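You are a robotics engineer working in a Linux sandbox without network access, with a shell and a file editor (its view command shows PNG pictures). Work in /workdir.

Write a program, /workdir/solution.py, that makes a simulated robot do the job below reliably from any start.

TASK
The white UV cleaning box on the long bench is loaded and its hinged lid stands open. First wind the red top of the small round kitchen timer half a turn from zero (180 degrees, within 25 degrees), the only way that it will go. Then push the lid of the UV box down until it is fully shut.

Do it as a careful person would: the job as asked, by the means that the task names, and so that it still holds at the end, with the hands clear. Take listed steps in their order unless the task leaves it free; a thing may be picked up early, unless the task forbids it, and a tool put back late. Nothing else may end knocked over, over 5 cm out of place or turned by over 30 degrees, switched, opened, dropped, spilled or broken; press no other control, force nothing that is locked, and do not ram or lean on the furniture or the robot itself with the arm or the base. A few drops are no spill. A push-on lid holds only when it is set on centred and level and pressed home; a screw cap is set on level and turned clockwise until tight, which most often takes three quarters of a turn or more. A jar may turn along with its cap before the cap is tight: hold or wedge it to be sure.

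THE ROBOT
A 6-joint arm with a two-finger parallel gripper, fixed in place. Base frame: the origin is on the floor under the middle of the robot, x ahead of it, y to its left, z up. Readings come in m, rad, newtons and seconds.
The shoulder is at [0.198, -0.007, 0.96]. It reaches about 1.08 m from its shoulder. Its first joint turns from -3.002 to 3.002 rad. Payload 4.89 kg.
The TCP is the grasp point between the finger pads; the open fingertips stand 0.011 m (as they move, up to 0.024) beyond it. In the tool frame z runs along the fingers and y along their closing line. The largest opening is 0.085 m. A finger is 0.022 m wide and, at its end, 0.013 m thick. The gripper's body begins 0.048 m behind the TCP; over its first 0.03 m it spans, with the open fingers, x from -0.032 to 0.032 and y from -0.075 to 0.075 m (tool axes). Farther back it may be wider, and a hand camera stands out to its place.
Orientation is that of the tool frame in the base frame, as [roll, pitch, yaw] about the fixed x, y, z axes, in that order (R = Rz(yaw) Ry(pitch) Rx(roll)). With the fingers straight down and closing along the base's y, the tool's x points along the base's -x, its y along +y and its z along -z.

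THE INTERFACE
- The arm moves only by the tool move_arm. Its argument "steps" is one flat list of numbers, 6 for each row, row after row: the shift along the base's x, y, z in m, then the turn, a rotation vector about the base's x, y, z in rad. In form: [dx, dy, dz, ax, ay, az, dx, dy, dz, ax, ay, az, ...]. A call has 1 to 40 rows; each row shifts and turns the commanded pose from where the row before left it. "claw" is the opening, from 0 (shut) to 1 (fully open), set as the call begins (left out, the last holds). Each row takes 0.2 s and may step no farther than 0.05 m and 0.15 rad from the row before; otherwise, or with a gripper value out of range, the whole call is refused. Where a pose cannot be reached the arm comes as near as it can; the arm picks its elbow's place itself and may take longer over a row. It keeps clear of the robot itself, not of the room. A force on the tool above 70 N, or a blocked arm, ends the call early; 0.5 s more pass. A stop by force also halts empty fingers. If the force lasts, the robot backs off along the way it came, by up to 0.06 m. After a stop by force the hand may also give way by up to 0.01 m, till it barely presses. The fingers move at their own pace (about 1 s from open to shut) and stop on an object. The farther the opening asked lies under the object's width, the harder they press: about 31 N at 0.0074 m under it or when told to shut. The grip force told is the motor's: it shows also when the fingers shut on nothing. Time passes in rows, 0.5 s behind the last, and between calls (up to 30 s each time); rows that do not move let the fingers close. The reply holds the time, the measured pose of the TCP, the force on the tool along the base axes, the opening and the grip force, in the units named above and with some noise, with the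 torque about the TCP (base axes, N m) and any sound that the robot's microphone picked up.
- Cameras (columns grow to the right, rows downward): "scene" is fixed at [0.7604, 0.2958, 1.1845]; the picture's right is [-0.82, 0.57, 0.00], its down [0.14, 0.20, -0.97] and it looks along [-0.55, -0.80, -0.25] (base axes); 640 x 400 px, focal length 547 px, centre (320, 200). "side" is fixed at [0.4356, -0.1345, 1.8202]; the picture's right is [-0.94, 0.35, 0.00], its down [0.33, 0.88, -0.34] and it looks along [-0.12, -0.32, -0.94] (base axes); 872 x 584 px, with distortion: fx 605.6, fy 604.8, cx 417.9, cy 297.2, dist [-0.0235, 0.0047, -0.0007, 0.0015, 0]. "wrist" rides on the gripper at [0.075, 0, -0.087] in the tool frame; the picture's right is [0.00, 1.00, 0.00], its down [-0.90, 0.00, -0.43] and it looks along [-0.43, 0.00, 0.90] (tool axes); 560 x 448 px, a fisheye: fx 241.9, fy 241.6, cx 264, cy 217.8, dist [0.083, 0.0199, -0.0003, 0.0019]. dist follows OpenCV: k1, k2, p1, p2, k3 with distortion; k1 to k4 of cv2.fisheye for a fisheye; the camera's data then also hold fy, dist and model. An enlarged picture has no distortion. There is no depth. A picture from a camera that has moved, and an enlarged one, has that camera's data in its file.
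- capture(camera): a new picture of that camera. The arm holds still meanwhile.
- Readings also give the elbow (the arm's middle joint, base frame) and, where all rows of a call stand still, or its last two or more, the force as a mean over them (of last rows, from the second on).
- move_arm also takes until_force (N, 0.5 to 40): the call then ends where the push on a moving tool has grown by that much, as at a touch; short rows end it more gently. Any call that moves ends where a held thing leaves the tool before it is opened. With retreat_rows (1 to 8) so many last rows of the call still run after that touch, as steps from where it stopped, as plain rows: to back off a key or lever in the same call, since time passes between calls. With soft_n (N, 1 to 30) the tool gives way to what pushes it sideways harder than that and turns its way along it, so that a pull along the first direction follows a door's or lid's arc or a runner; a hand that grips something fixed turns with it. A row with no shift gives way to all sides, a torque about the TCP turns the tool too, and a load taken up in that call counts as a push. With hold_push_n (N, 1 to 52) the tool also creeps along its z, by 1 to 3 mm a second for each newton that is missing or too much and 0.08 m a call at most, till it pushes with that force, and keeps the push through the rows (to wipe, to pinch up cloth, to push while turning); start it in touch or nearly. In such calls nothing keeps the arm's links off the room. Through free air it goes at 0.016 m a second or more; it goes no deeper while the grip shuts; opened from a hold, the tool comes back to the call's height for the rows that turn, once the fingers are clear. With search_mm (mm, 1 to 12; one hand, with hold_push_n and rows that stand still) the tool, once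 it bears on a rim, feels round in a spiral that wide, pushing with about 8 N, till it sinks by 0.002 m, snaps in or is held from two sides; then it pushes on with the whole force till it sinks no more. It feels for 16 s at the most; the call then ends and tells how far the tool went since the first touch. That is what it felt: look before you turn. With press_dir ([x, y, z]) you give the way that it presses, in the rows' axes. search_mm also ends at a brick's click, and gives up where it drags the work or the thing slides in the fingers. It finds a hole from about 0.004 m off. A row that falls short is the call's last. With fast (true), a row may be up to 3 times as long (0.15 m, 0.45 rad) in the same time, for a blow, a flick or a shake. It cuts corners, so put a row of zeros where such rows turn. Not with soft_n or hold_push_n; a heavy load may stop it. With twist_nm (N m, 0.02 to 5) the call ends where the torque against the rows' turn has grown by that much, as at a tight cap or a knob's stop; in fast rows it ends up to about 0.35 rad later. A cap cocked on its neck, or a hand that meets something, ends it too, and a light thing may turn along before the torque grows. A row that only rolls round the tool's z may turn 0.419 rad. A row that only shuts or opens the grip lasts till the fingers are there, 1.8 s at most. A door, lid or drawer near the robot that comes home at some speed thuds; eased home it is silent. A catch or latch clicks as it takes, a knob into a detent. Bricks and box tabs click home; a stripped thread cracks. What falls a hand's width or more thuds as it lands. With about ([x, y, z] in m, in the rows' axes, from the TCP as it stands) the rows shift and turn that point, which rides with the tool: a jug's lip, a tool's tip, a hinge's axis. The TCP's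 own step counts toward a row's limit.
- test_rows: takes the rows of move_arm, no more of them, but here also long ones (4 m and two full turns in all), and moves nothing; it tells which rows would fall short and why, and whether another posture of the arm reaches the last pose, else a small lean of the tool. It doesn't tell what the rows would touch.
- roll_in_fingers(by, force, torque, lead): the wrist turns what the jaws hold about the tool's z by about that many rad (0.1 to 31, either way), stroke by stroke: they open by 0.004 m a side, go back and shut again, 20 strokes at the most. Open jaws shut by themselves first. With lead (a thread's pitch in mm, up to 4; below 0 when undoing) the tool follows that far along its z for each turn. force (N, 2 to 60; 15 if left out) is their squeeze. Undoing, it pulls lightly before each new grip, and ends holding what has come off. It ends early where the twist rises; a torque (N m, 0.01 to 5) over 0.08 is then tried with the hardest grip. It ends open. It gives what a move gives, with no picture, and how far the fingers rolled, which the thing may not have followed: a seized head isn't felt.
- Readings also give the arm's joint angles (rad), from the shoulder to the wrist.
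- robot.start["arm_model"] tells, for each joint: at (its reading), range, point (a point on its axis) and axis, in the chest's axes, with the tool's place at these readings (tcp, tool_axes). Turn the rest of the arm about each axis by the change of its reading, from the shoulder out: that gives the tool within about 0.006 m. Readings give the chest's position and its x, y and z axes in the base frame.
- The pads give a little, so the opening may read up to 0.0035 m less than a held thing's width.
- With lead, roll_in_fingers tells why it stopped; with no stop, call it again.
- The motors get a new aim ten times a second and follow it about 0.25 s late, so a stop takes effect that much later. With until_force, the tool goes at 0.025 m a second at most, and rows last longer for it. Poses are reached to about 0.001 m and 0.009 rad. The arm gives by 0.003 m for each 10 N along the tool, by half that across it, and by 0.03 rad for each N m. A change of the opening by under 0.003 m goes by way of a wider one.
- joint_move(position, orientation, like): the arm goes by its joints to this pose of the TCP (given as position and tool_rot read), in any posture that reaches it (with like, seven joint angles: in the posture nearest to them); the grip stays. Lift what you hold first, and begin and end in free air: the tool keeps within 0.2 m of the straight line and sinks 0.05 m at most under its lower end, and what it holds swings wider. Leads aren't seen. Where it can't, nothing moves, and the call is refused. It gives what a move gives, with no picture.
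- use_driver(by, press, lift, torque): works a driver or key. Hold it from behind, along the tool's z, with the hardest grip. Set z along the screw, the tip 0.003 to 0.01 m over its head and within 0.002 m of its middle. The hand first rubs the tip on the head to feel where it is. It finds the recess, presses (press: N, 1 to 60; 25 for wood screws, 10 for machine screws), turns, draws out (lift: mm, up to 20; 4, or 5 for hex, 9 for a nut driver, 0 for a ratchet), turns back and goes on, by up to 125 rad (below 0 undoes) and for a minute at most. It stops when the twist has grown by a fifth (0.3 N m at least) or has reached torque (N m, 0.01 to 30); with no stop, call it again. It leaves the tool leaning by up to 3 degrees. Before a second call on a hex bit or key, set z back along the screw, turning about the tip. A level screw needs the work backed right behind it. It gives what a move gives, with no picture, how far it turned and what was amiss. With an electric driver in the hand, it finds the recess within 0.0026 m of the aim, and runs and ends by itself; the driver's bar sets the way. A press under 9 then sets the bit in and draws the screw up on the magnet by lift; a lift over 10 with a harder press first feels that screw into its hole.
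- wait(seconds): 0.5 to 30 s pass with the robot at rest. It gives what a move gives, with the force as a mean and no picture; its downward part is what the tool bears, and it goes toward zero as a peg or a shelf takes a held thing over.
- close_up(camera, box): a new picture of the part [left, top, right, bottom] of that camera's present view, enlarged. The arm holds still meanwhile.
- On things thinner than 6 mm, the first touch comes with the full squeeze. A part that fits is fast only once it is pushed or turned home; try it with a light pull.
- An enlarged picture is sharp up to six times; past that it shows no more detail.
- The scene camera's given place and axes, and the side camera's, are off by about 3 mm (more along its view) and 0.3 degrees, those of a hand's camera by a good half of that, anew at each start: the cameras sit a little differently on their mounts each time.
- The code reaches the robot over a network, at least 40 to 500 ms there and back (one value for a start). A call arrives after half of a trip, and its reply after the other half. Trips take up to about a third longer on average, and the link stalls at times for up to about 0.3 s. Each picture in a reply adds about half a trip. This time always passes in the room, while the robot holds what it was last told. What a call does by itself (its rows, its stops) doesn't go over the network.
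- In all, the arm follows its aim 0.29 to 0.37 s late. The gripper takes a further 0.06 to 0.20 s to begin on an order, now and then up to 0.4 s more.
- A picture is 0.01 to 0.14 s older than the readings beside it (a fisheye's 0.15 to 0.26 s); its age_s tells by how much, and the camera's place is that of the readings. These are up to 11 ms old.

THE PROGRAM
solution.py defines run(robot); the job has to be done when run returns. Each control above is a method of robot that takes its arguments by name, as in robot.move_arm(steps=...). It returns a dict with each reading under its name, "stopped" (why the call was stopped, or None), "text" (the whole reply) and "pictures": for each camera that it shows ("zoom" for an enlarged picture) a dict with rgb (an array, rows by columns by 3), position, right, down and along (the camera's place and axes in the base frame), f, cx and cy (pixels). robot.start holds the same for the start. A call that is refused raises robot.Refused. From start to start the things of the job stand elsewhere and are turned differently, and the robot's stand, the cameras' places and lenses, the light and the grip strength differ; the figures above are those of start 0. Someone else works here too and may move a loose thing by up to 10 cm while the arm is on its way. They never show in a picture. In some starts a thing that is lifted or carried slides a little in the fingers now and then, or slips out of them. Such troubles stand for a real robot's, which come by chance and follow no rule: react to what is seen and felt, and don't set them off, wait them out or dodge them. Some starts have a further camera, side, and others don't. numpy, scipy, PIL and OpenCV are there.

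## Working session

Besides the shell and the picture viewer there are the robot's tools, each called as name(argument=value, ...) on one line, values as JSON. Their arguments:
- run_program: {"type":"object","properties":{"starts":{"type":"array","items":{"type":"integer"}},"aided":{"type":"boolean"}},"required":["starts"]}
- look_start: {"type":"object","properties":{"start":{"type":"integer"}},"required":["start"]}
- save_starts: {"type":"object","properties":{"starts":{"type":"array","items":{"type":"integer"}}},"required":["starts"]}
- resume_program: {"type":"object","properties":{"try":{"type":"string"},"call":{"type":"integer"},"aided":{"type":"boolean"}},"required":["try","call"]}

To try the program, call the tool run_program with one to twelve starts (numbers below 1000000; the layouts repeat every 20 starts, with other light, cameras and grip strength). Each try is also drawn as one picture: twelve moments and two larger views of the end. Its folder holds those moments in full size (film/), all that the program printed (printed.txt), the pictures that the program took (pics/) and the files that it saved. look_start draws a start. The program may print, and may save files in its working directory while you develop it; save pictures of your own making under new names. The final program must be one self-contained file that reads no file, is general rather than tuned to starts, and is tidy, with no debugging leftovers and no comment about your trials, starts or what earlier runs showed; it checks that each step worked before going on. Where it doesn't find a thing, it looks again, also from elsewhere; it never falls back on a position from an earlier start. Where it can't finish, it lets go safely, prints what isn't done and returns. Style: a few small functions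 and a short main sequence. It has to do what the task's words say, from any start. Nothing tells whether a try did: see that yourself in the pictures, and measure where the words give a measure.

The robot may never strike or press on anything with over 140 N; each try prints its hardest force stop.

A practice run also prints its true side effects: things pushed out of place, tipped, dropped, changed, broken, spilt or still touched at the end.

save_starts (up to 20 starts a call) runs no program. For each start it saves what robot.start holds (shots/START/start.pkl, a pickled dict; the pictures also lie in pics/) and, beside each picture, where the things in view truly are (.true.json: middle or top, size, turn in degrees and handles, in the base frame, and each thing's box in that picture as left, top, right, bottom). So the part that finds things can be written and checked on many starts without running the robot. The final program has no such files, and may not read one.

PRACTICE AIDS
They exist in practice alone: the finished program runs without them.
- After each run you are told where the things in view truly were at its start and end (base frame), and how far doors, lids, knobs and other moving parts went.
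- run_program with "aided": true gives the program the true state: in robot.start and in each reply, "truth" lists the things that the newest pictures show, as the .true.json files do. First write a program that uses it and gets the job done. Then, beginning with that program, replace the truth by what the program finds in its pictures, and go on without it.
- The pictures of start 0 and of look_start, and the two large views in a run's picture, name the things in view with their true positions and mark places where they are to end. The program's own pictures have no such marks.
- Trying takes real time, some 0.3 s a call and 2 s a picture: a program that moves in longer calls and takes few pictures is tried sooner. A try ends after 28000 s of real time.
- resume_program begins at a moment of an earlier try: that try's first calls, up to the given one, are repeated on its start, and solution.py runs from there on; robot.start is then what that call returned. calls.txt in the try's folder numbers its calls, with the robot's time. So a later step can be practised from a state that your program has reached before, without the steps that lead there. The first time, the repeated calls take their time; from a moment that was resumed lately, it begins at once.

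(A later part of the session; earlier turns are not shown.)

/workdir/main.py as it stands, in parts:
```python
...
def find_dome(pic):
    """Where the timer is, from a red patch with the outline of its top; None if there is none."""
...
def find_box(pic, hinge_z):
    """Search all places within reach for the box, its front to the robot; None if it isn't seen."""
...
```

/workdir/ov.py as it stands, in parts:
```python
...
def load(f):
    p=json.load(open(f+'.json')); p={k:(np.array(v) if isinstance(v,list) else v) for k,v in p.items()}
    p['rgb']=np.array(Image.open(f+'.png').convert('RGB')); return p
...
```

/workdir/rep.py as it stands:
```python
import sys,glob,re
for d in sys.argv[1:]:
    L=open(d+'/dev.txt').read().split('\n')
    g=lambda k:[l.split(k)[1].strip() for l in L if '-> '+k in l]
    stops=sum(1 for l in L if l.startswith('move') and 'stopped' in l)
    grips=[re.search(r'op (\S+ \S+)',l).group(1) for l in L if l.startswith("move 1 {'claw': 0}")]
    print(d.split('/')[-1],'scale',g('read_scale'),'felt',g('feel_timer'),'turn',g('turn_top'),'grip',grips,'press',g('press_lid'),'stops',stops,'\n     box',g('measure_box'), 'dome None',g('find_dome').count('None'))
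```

View /workdir/runs/023_start310/film.png

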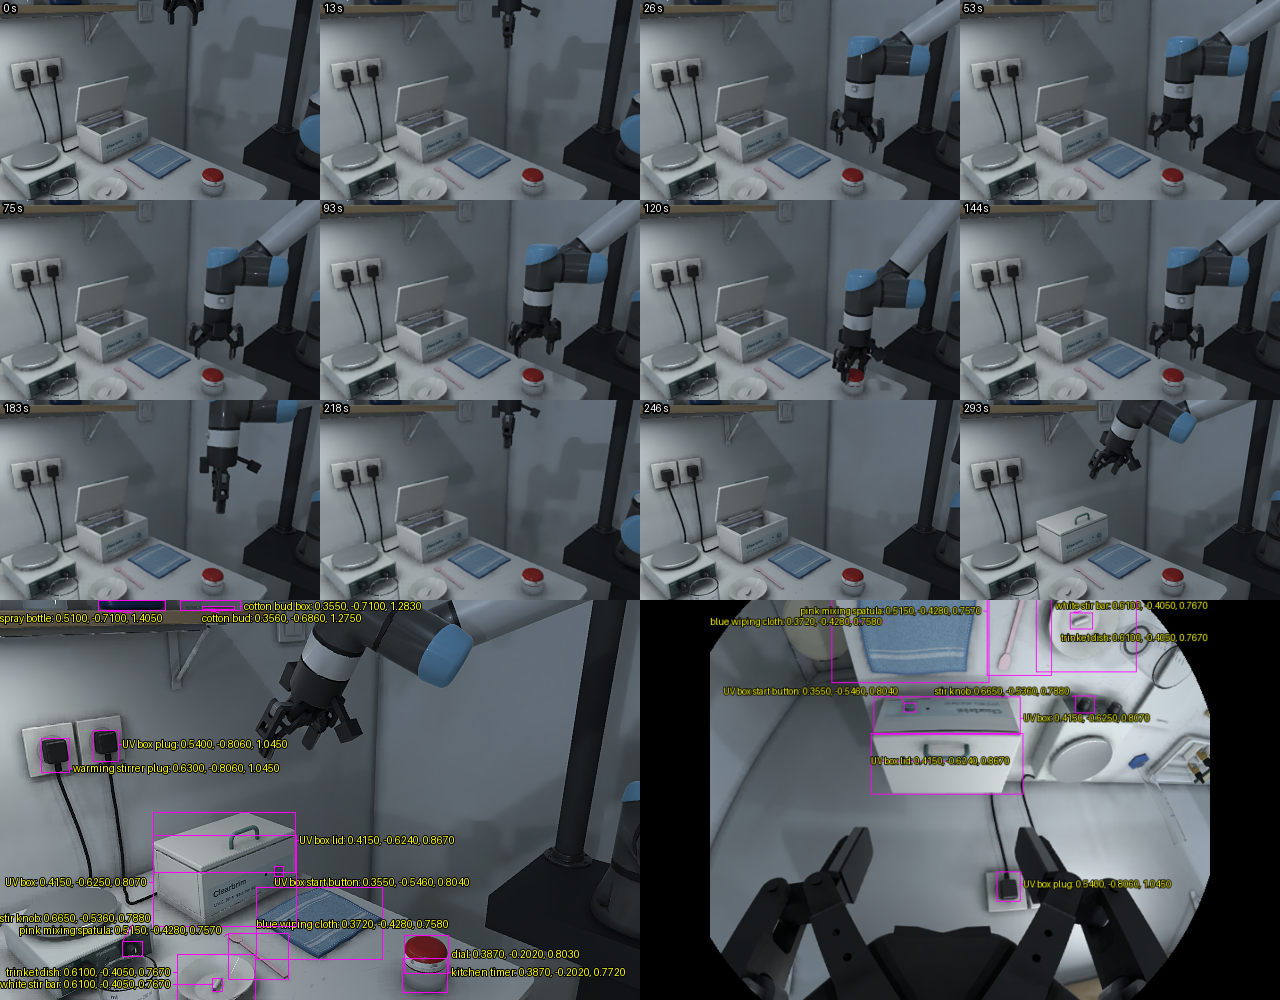

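```bash
cd /workdir && nproc && cat > tall.py <<'EOF'
import pickle,glob,json,numpy as np,sys
from multiprocessing import Pool
import main as M
def one(f):
    i=int(f.split('/')[1]); s=pickle.load(open(f,'rb'))
    T={}
    for j in glob.glob(f'shots/{i}/pics/*.true.json'):
        t=json.load(open(j)); t=t['things'] if isinstance(t,dict) and 'things' in t else t
        for x in t: T[x['name']]=x
    out={'i':i}
    for c,p in s['pictures'].items():
        d=M.find_dome(p)
        out[c]=None if d is None else (d-T['dial']['centre'] if 'dial' in T else d*np.nan)
    b=M.find_box(s['pictures']['scene'],0.862)
    out['box']=None if b is None else b[:3]-T['UV box lid']['pivot']
    out['pose']=b
    return out
if __name__=='__main__':
    R=Pool(4).map(one,sorted(glob.glob('shots/*/start.pkl')))
    pickle.dump(R,open('/tmp/all.pkl','wb'))
    for c in ('wrist','scene','side','box'):
        E=[(np.linalg.norm(r[c][:2]),abs(r[c][2]),r['i']) for r in R if r[c] is not None]
        print(c,len(E),'of',len(R),'worst xy',[(round(e[0],3),e[2]) for e in sorted(E)[-4:]],'worst z',round(max(e[1] for e in E),3))
    print('no dome in wrist/scene',[r['i'] for r in R if r['wrist'] is None and r['scene'] is None])
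    print('no dome at all',[r['i'] for r in R if r['wrist'] is None and r['scene'] is None and r['side'] is None])
    print('no box',[r['i'] for r in R if r['box'] is None])
EOF
OMP_NUM_THREADS=1 OPENBLAS_NUM_THREADS=1 timeout 560 python3 tall.py
```

```text
2
```

```bash
cd /workdir && sed -i 's/Pool(4)/Pool(2)/' tall.py && OMP_NUM_THREADS=1 OPENBLAS_NUM_THREADS=1 python3 tall.py
```

```text
Still running in the background as job /tmp/bash_jobs.1000/88a0ad5cca47 (pid 4560).
```

```bash
cat /tmp/bash_jobs.1000/88a0ad5cca47/stdout /tmp/bash_jobs.1000/88a0ad5cca47/stderr
```

```text
wrist 152 of 181 worst xy [(np.float64(0.039), 254), (np.float64(0.04), 310), (np.float64(0.046), 14), (np.float64(0.047), 234)] worst z 0.065
scene 181 of 181 worst xy [(np.float64(0.043), 309), (np.float64(0.048), 347), (np.float64(0.049), 393), (np.float64(0.051), 427)] worst z 0.026
side 171 of 181 worst xy [(np.float64(0.009), 315), (np.float64(0.01), 333), (np.float64(0.015), 364), (np.float64(0.018), 335)] worst z 0.036
box 181 of 181 worst xy [(np.float64(0.027), 28), (np.float64(0.028), 204), (np.float64(0.029), 378), (np.float64(0.042), 235)] worst z 0.012
no dome in wrist/scene []
no dome at all []
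no box []
```

```bash
cd /workdir && cat main.py devtail.py > solution.py
```

```text
(no output)
```

run_program(starts=[235,378,204,234])

```text
start 235: the program ran to its end; ended at 117 s after 58 calls; force stops 0; side effects: none; picture: runs/024_start235/film.png
truly, at the start (base frame, m): dial middle [0.403, -0.29, 0.803], turned to 0.0 degrees (shut 0.0, open 355.0); UV box lid middle [0.365, -0.78, 0.937], turned to 70.0 degrees (shut 0.0, open 100.0)
truly, at the end (base frame, m): dial middle [0.404, -0.289, 0.803], turned to 178.3 degrees (shut 0.0, open 355.0); UV box lid middle [0.365, -0.724, 0.867], turned to -0.0 degrees (shut 0.0, open 100.0); UV box start button middle [0.305, -0.647, 0.804], slid to -0.0 (shut 0.0, open 0.003); small funnel middle [0.365, -0.725, 0.8], turned 180.0 degrees; cotton bud middle [0.306, -0.786, 1.275], turned 179.0 degrees; blue wiping cloth middle [0.322, -0.528, 0.758]; cotton bud middle [0.305, -0.793, 1.275], turned 180.0 degrees; UV box middle [0.365, -0.725, 0.807], turned 180.0 degrees; pink mixing spatula middle [0.465, -0.528, 0.757], turned -96.0 degrees; cotton bud box middle [0.305, -0.81, 1.283], turned 180.0 degrees; cotton bud box lid middle [0.305, -0.81, 1.298], turned 180.0 degrees; white stir bar middle [0.56, -0.505, 0.767], turned -150.0 degrees; trinket dish middle [0.56, -0.505, 0.767], turned 180.0 degrees; UV box plug middle [0.49, -0.906, 1.045], turned 180.0 degrees; stir knob middle [0.615, -0.636, 0.788], turned to 0.0 degrees (shut 0.0, open 180.0); spray bottle middle [0.46, -0.81, 1.405], turned 180.0 degrees
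truly, parts that move: dial turns from 0 (shut) to 355 (open) degrees: 0 at the start, 0 to 186 on the way, 178.3 at the end; UV box lid turns from 0 (shut) to 100 (open) degrees: 70 at the start, -0 to 70 on the way, -0 at the end; UV box start button slides from 0 (shut) to 3 (open) mm: -0 at the start, -0 to -0 on the way, -0 at the end; stir knob turns from 0 (shut) to 180 (open) degrees: 0 at the start, 0 to 0 on the way, 0 at the end; kitchen scale tare button slides from 0 (shut) to 2 (open) mm: -0 at the start, -0 to -0 on the way, -0 at the end; heat knob turns from 0 (shut) to 180 (open) degrees: 0 at the start, 0 to 0 on the way, 0 at the end
Timer wound to 185 degrees by its scale
Lid pushed shut

start 378: the program ran to its end; ended at 103 s after 58 calls; force stops 0; side effects: none; picture: runs/024_start378/film.png
truly, at the start (base frame, m): dial middle [0.361, -0.353, 0.803], turned to 0.0 degrees (shut 0.0, open 355.0); UV box lid middle [0.365, -0.78, 0.937], turned to 70.0 degrees (shut 0.0, open 100.0); kitchen timer middle [0.361, -0.353, 0.772], turned 13.0 degrees; white stir bar middle [0.56, -0.505, 0.767], turned -150.0 degrees; trinket dish middle [0.56, -0.505, 0.767], turned 180.0 degrees; pink mixing spatula middle [0.465, -0.528, 0.757], turned -96.0 degrees; blue wiping cloth middle [0.322, -0.528, 0.758]; cotton bud middle [0.306, -0.786, 1.275], turned 179.0 degrees; lab beaker middle [0.685, -0.515, 0.802], turned 180.0 degrees; cotton bud middle [0.305, -0.793, 1.275], turned 180.0 degrees; UV box start button middle [0.305, -0.647, 0.804], slid to -0.0 (shut 0.0, open 0.003); cotton bud middle [0.304, -0.8, 1.275], turned -179.0 degrees
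truly, at the end (base frame, m): dial middle [0.36, -0.356, 0.803], turned to 175.7 degrees (shut 0.0, open 355.0); UV box lid middle [0.365, -0.724, 0.867], turned to -0.0 degrees (shut 0.0, open 100.0); UV box start button middle [0.305, -0.647, 0.804], slid to -0.0 (shut 0.0, open 0.003); small funnel middle [0.365, -0.725, 0.8], turned 180.0 degrees; cotton bud middle [0.306, -0.786, 1.275], turned 179.0 degrees; blue wiping cloth middle [0.322, -0.528, 0.758]; cotton bud middle [0.305, -0.793, 1.275], turned 180.0 degrees; UV box middle [0.365, -0.725, 0.807], turned 180.0 degrees; cotton bud middle [0.304, -0.8, 1.275], turned -179.0 degrees; pink mixing spatula middle [0.465, -0.528, 0.757], turned -96.0 degrees; cotton bud box middle [0.305, -0.81, 1.283], turned 180.0 degrees; cotton bud box lid middle [0.305, -0.81, 1.298], turned 180.0 degrees; kitchen timer middle [0.36, -0.356, 0.772], turned 8.0 degrees; white stir bar middle [0.56, -0.505, 0.767], turned -150.0 degrees; trinket dish middle [0.56, -0.505, 0.767], turned 180.0 degrees; UV box plug middle [0.49, -0.906, 1.045], turned 180.0 degrees
truly, parts that move: dial turns from 0 (shut) to 355 (open) degrees: 0 at the start, 0 to 182.2 on the way, 175.7 at the end; UV box lid turns from 0 (shut) to 100 (open) degrees: 70 at the start, -0 to 70 on the way, -0 at the end; UV box start button slides from 0 (shut) to 3 (open) mm: -0 at the start, -0 to -0 on the way, -0 at the end; stir knob turns from 0 (shut) to 180 (open) degrees: 0 at the start, 0 to 0 on the way, 0 at the end; heat knob turns from 0 (shut) to 180 (open) degrees: 0 at the start, 0 to 0 on the way, 0 at the end
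Timer wound to 181 degrees by its scale
Lid pushed shut

start 204: the program ran to its end; ended at 118 s after 58 calls; force stops 0; side effects: none; picture: runs/024_start204/film.png
truly, at the start (base frame, m): dial middle [0.333, -0.321, 0.803], turned to 0.0 degrees (shut 0.0, open 355.0); UV box lid middle [0.83, -0.335, 0.937], turned to 70.0 degrees (shut 0.0, open 100.0); kitchen timer middle [0.333, -0.321, 0.772], turned 43.0 degrees
truly, at the end (base frame, m): dial middle [0.332, -0.323, 0.803], turned to 175.2 degrees (shut 0.0, open 355.0); UV box lid middle [0.774, -0.335, 0.867], turned to -0.0 degrees (shut 0.0, open 100.0); UV box start button middle [0.696, -0.395, 0.804], slid to -0.0 (shut 0.0, open 0.003); small funnel middle [0.775, -0.335, 0.8], turned -90.0 degrees; cotton bud middle [0.836, -0.394, 1.275], turned -91.0 degrees; blue wiping cloth middle [0.578, -0.378, 0.758]; cotton bud middle [0.843, -0.395, 1.275], turned -90.0 degrees; UV box middle [0.775, -0.335, 0.807], turned -90.0 degrees; pink mixing spatula middle [0.578, -0.235, 0.757], turned -6.0 degrees; cotton bud box middle [0.86, -0.395, 1.283], turned -90.0 degrees; cotton bud box lid middle [0.86, -0.395, 1.298], turned -90.0 degrees; white stir bar middle [0.555, -0.14, 0.767], turned -60.0 degrees; trinket dish middle [0.555, -0.14, 0.767], turned -90.0 degrees; UV box plug middle [0.956, -0.21, 1.045], turned -90.0 degrees; stir knob middle [0.686, -0.085, 0.788], turned to 0.0 degrees (shut 0.0, open 180.0); kitchen timer middle [0.332, -0.323, 0.772], turned 38.0 degrees
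truly, parts that move: dial turns from 0 (shut) to 355 (open) degrees: 0 at the start, 0 to 182.6 on the way, 175.2 at the end; UV box lid turns from 0 (shut) to 100 (open) degrees: 70 at the start, -0 to 70 on the way, -0 at the end; UV box start button slides from 0 (shut) to 3 (open) mm: -0 at the start, -0 to -0 on the way, -0 at the end; stir knob turns from 0 (shut) to 180 (open) degrees: 0 at the start, 0 to 0 on the way, 0 at the end; heat knob turns from 0 (shut) to 180 (open) degrees: 0 at the start, 0 to 0 on the way, 0 at the end
Timer wound to 181 degrees by its scale
Lid pushed shut

start 234: the program ran to its end; ended at 114 s after 62 calls; force stops 0; side effects: none; picture: runs/024_start234/film.png
truly, at the start (base frame, m): dial middle [0.677, -0.277, 0.803], turned to 0.0 degrees (shut 0.0, open 355.0); UV box lid middle [0.365, -0.73, 0.937], turned to 70.0 degrees (shut 0.0, open 100.0); cotton bud middle [0.306, -0.736, 1.275], turned 179.0 degrees; ceiling light switch middle [0.013, -0.854, 1.243], turned to 7.0 degrees (shut -7.0, open 7.0); shelf lamp switch middle [-0.014, -0.854, 1.243], turned to 7.0 degrees (shut -7.0, open 7.0); cotton bud middle [0.305, -0.743, 1.275], turned 180.0 degrees; cotton bud box middle [0.305, -0.76, 1.283], turned 180.0 degrees
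truly, at the end (base frame, m): dial middle [0.678, -0.277, 0.803], turned to 180.0 degrees (shut 0.0, open 355.0); UV box lid middle [0.365, -0.674, 0.867], turned to -0.0 degrees (shut 0.0, open 100.0); UV box start button middle [0.305, -0.597, 0.804], slid to -0.0 (shut 0.0, open 0.003); small funnel middle [0.365, -0.675, 0.8], turned 180.0 degrees; cotton bud middle [0.306, -0.736, 1.275], turned 179.0 degrees; blue wiping cloth middle [0.322, -0.478, 0.758]; cotton bud middle [0.305, -0.743, 1.275], turned 180.0 degrees; UV box middle [0.365, -0.675, 0.807], turned 180.0 degrees; pink mixing spatula middle [0.465, -0.478, 0.757], turned -96.0 degrees; cotton bud box middle [0.305, -0.76, 1.283], turned 180.0 degrees; white stir bar middle [0.56, -0.455, 0.767], turned -150.0 degrees; trinket dish middle [0.56, -0.455, 0.767], turned 180.0 degrees; UV box plug middle [0.49, -0.856, 1.045], turned 180.0 degrees; stir knob middle [0.615, -0.586, 0.788], turned to 0.0 degrees (shut 0.0, open 180.0); spray bottle middle [0.46, -0.76, 1.405], turned 180.0 degrees; warming stirrer plug middle [0.58, -0.856, 1.045], turned 180.0 degrees
truly, parts that move: dial turns from 0 (shut) to 355 (open) degrees: 0 at the start, 0 to 186.8 on the way, 180 at the end; UV box lid turns from 0 (shut) to 100 (open) degrees: 70 at the start, -0 to 70 on the way, -0 at the end; ceiling light switch turns from -7 (shut) to 7 (open) degrees: 7 at the start, 7 to 7 on the way, 7 at the end; shelf lamp switch turns from -7 (shut) to 7 (open) degrees: 7 at the start, 7 to 7 on the way, 7 at the end; UV box start button slides from 0 (shut) to 3 (open) mm: -0 at the start, -0 to -0 on the way, -0 at the end; kitchen scale tare button slides from 0 (shut) to 2 (open) mm: -0 at the start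, -0 to -0 on the way, -0 at the end; heat knob turns from 0 (shut) to 180 (open) degrees: 0 at the start, 0 to 0 on the way, 0 at the end; stir knob turns from 0 (shut) to 180 (open) degrees: 0 at the start, 0 to 0 on the way, 0 at the end
Timer wound to 186 degrees by its scale
Lid pushed shut
```

```bash
cd /workdir && python3 rep.py $(ls -d runs/* | tail -4) | cut -c1-320; for d in $(ls -d runs/* | tail -4); do echo $d; grep -h "find_box\|refine_box" $d/dev.txt | head -11 | cut -c1-100; done
```

```text
024_start204 scale ['-1', '181'] felt ['[ 0.333  -0.3219  0.8035]'] turn ['187.0707'] grip ['0.0619 21.1'] press ['-0.0001'] stops 2 
     box ['[ 0.8487 -0.3358  0.862   1.5721  1.218 ]', '[ 0.8508 -0.3361  0.862   1.5686  0.0022]'] dome None 0
024_start234 scale ['1', '186'] felt ['[ 0.6771 -0.2765  0.8033]'] turn ['186.7842'] grip ['0.062 42.6'] press ['-0.0002'] stops 2 
     box ['[ 0.3639 -0.756   0.8618 -0.0008  1.2122]', '[ 0.3633 -0.7578  0.8618  0.0007  0.0034]'] dome None 0
024_start235 scale ['-1', '185'] felt ['[ 0.4025 -0.2898  0.8034]'] turn ['186.4978'] grip ['0.0619 43.1'] press ['-0.0001'] stops 2 
     box ['[ 0.3632 -0.8041  0.8619  0.0016  1.2223]', '[ 0.3629 -0.8056  0.8619  0.0048  0.0025]'] dome None 0
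024_start378 scale ['0', '181'] felt ['[ 0.3604 -0.3538  0.8031]'] turn ['187.1280'] grip ['0.0619 26.5'] press ['0.0002'] stops 2 
     box ['[ 0.3638 -0.8041  0.8616  0.001   1.2195]', '[ 0.3639 -0.8046  0.8616  0.0011  0.0029]'] dome None 0
runs/024_start204
  -> refine_box (1.4682, [ 0.8791 -0.33    0.8618  1.5575  1.2127])
  -> refine_box (1.4361, [ 0.8709 -0.3327  0.8644  1.5509  1.2039])
  -> refine_box (1.4805, [ 0.8795 -0.33    0.8614  1.5569  1.2146])
  -> refine_box (1.3899, [ 0.8613 -0.3353  0.8671  1.5498  1.1983])
  -> find_box [ 0.8795 -0.33    0.8614  1.5569  1.2146]
  -> refine_box (0.6473, [ 0.8532 -0.3367  0.8547  1.5701  0.0089])
  -> refine_box (0.9463, [ 0.8493 -0.3355  0.8595  1.5775  0.6319])
  -> refine_box (1.3838, [ 0.8488 -0.3359  0.8605  1.5699  1.2178])
  -> refine_box (1.3862, [ 0.8487 -0.3358  0.8605  1.5721  1.218 ])
  -> refine_box (1.3537, [ 0.849  -0.3359  0.8603  1.5711  1.2187])
  -> refine_box (0.9720, [ 0.8508 -0.3361  0.8591  1.5686  0.0022])
runs/024_start234
  -> refine_box (1.4046, [ 0.3564 -0.7499  0.8597  0.0041  1.2253])
  -> refine_box (1.3870, [ 0.3596 -0.7492  0.8609  0.0049  1.2193])
  -> refine_box (1.3770, [ 0.3449 -0.7527  0.8551 -0.0019  1.2414])
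  -> refine_box (1.4219, [ 0.3551 -0.7505  0.859   0.0034  1.2268])
  -> find_box [ 0.3551 -0.7505  0.859   0.0034  1.2268]
  -> refine_box (0.7599, [ 0.3612 -0.7599  0.854  -0.0048  0.0021])
  -> refine_box (1.0895, [ 0.3641 -0.756   0.8582  0.0017  0.5738])
  -> refine_box (1.4021, [ 0.3638 -0.7559  0.8587 -0.0016  1.2124])
  -> refine_box (1.4377, [ 0.3639 -0.756   0.8585 -0.0008  1.2122])
  -> refine_box (1.4243, [ 0.3638 -0.7561  0.8585 -0.001   1.2141])
  -> refine_box (0.9580, [ 0.3633 -0.7578  0.8577  0.0007  0.0034])
runs/024_start235
  -> refine_box (1.1282, [ 0.3423 -0.8372  0.8608  0.0021  1.2387])
  -> refine_box (1.1664, [ 0.3558 -0.826   0.8654  0.0085  1.213 ])
  -> refine_box (1.1448, [ 0.3381 -0.8408  0.8595 -0.0019  1.2469])
  -> refine_box (1.1529, [ 0.3548 -0.8271  0.8651  0.0111  1.215 ])
  -> find_box [ 0.3558 -0.826   0.8654  0.0085  1.213 ]
  -> refine_box (0.9453, [ 0.3622 -0.8084  0.854  -0.0024  1.3071])
  -> refine_box (0.9513, [ 0.3628 -0.8047  0.8588 -0.0011  0.6267])
  -> refine_box (1.4240, [ 0.3632 -0.8041  0.8603  0.0015  1.2233])
  -> refine_box (1.4256, [ 0.3632 -0.8041  0.8603  0.0016  1.2223])
  -> refine_box (1.4229, [ 0.3632 -0.8041  0.8602  0.0014  1.2232])
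  -> refine_box (0.9571, [ 0.3629 -0.8056  0.86    0.0048  0.0025])
runs/024_start378
  -> refine_box (1.1757, [ 0.365  -0.8117  0.86   -0.0051  1.217 ])
  -> refine_box (1.1555, [ 0.3695 -0.804   0.8616 -0.0049  1.2126])
  -> refine_box (1.1668, [ 0.3558 -0.8282  0.8562 -0.0122  1.2265])
  -> refine_box (1.1706, [ 0.3653 -0.8119  0.8597 -0.0042  1.2191])
  -> find_box [ 0.365  -0.8117  0.86   -0.0051  1.217 ]
  -> refine_box (0.6795, [ 0.3629 -0.8092  0.8498 -0.0013  0.012 ])
  -> refine_box (1.0168, [ 0.3638 -0.8037  0.857   0.0016  0.5991])
  -> refine_box (1.3343, [ 0.3636 -0.8043  0.8571 -0.0005  1.2163])
  -> refine_box (1.3599, [ 0.3638 -0.8041  0.8569  0.001   1.2195])
  -> refine_box (1.3464, [ 0.3638 -0.8041  0.8569  0.0003  1.219 ])
  -> refine_box (0.9529, [ 0.3639 -0.8046  0.8571  0.0011  0.0029])
```

```bash
cd /workdir && cp main.py solution.py && python3 -m pyflakes solution.py 2>&1 | head; python3 -c "import ast;ast.parse(open('solution.py').read())"; wc -l solution.py; awk 'length>120' solution.py; grep -n "open(\|start [0-9]\|trial\|debug" solution.py; sed -n 76,165p solution.py; tail -22 solution.py
```

```text
python3.13: No module named pyflakes
485 solution.py
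            print(f"Timer wound to {wound:.0f} degrees", "by its scale" if reading else "by the wrist; scale unreadable")
        count = min(39, int(max(np.linalg.norm(shift) / step, np.linalg.norm(turn) / 0.14)) + 1)
        ran = self.rows([np.r_[shift, turn] / count] * count, **options)
        return ran and np.linalg.norm(position - self.position) < 0.008

    def go(self, position, rotation=None, **options):
        """Move through what should be free air, making up for a miss unless something was hit."""
        for _ in range(3):
            if self.move(position, rotation, **options):
                return
            if self.state["stopped"]:
                break
        raise Unfinished(f"the hand did not get to {np.round(position, 3)}")

    def roll_to(self, angle):
        """Turn the last joint to this angle; with the fingers down, more is clockwise."""
        by = angle - self.wrist_angle
        count = int(abs(by) / 0.35) + 1
        self.rows([np.r_[0, 0, 0, self.rotation.apply(UP) * by / count]] * count)

    def look(self, camera="wrist"):
        return self.robot.capture(camera=camera)["pictures"][camera]

    def zoom(self, pic, point, radius):
        """Enlarge the part of the wrist's view in which pic shows this ball."""
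        pixel = project(pic, point)
        half = pic["f"] * radius / np.linalg.norm(point - pic["position"])
        box = np.clip([pixel - half, pixel + half], 0, pic["rgb"].shape[1::-1])
        return self.robot.close_up(camera="wrist", box=box.astype(int).ravel().tolist())["pictures"]["zoom"]


# ---------------------------------------------------------------- looking about

def project(pic, points):
    """Pixels of base-frame points."""
    q = (points - pic["position"]) @ np.array([pic["right"], pic["down"], pic["along"]]).T
    xy = q[..., :2] / np.maximum(q[..., 2:], 1e-3)
    r = np.linalg.norm(xy, axis=-1, keepdims=True) + 1e-9
    if pic.get("model") == "fisheye":
        a = np.arctan(r)
        xy = xy * a / r * np.polyval(np.r_[pic["dist"][::-1], 1], a * a)
    elif "dist" in pic:
        xy = xy * np.polyval([pic["dist"][1], pic["dist"][0], 1], r * r)
    return xy * [pic["f"], pic.get("fy", pic["f"])] + [pic["cx"], pic["cy"]]


def tool_rotation(yaw, lean=0.0):
    """Fingers down and the camera towards yaw, with the wrist leaning over to the camera's side."""
    return Rotation.from_euler("xyz", [np.pi, lean, yaw])


def lookout(bearing):
    """A place for the hand high over the bench and well short of the shelf."""
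    return np.array([0.48 * np.cos(bearing), 0.48 * np.sin(bearing), 1.15])


def come_to_front(arm):
    """Bring an arm that is swung aside to the front, by a way on which it clears the robot's own mast."""
    start, side = arm.position, np.sign(arm.position[1])
    if start[0] > 0.15:
        return
    for inward, down in itertools.product((0.12, 0.08, 0.04, 0.02, 0.0), (0.0, 0.06, 0.12, 0.18)):
        via = start + [0.12, -side * inward, -down]
        legs = np.diff([start, via, lookout(side)], axis=0)
        rows = np.repeat(np.c_[legs, np.zeros((2, 3))] / 15, 15, axis=0)
        if via[2] > 1.04 and "would fall short" not in arm.robot.test_rows(steps=rows.ravel().tolist()):
            arm.rows(rows)
            break
    arm.go(lookout(side))


def new_views(arm):
    """Pictures of every camera: as the arm stands, then with the hand at other places."""
    for bearing in (None, -0.4, -1.0, 0.2):
        if bearing is not None:
            arm.go(np.r_[arm.position[:2], 1.12], claw=1)
            arm.roll_to(0)
            arm.go(lookout(bearing), tool_rotation(bearing + np.pi))
        for camera in ("wrist", "scene", "side"):
            if camera in arm.robot.start["pictures"]:
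                yield arm.look(camera)


# ---------------------------------------------------------------- the timer

def redness(rgb):
    colour = rgb.astype(np.float32)
    return (colour[..., 0] - colour[..., 1:].max(-1)) / (colour[..., 0] + 20)


def ring(radius, height, angles):
    raise Unfinished("the lid is not shut")


# ---------------------------------------------------------------- the job

def let_go(arm):
    """Open the fingers and draw them back along their own line."""
    arm.rows([], claw=1)
    arm.move(arm.position - 0.08 * arm.rotation.apply(UP), step=0.005, until_force=15)


def run(robot):
    arm = Arm(robot)
    left = "winding the timer and shutting the lid"
    try:
        come_to_front(arm)
        bench_z = wind_timer(arm)
        left = "shutting the lid"
        shut_lid(arm, bench_z)
    except (Unfinished, robot.Refused) as why:
        print(f"Not done: {left} ({why})")
        let_go(arm)
```

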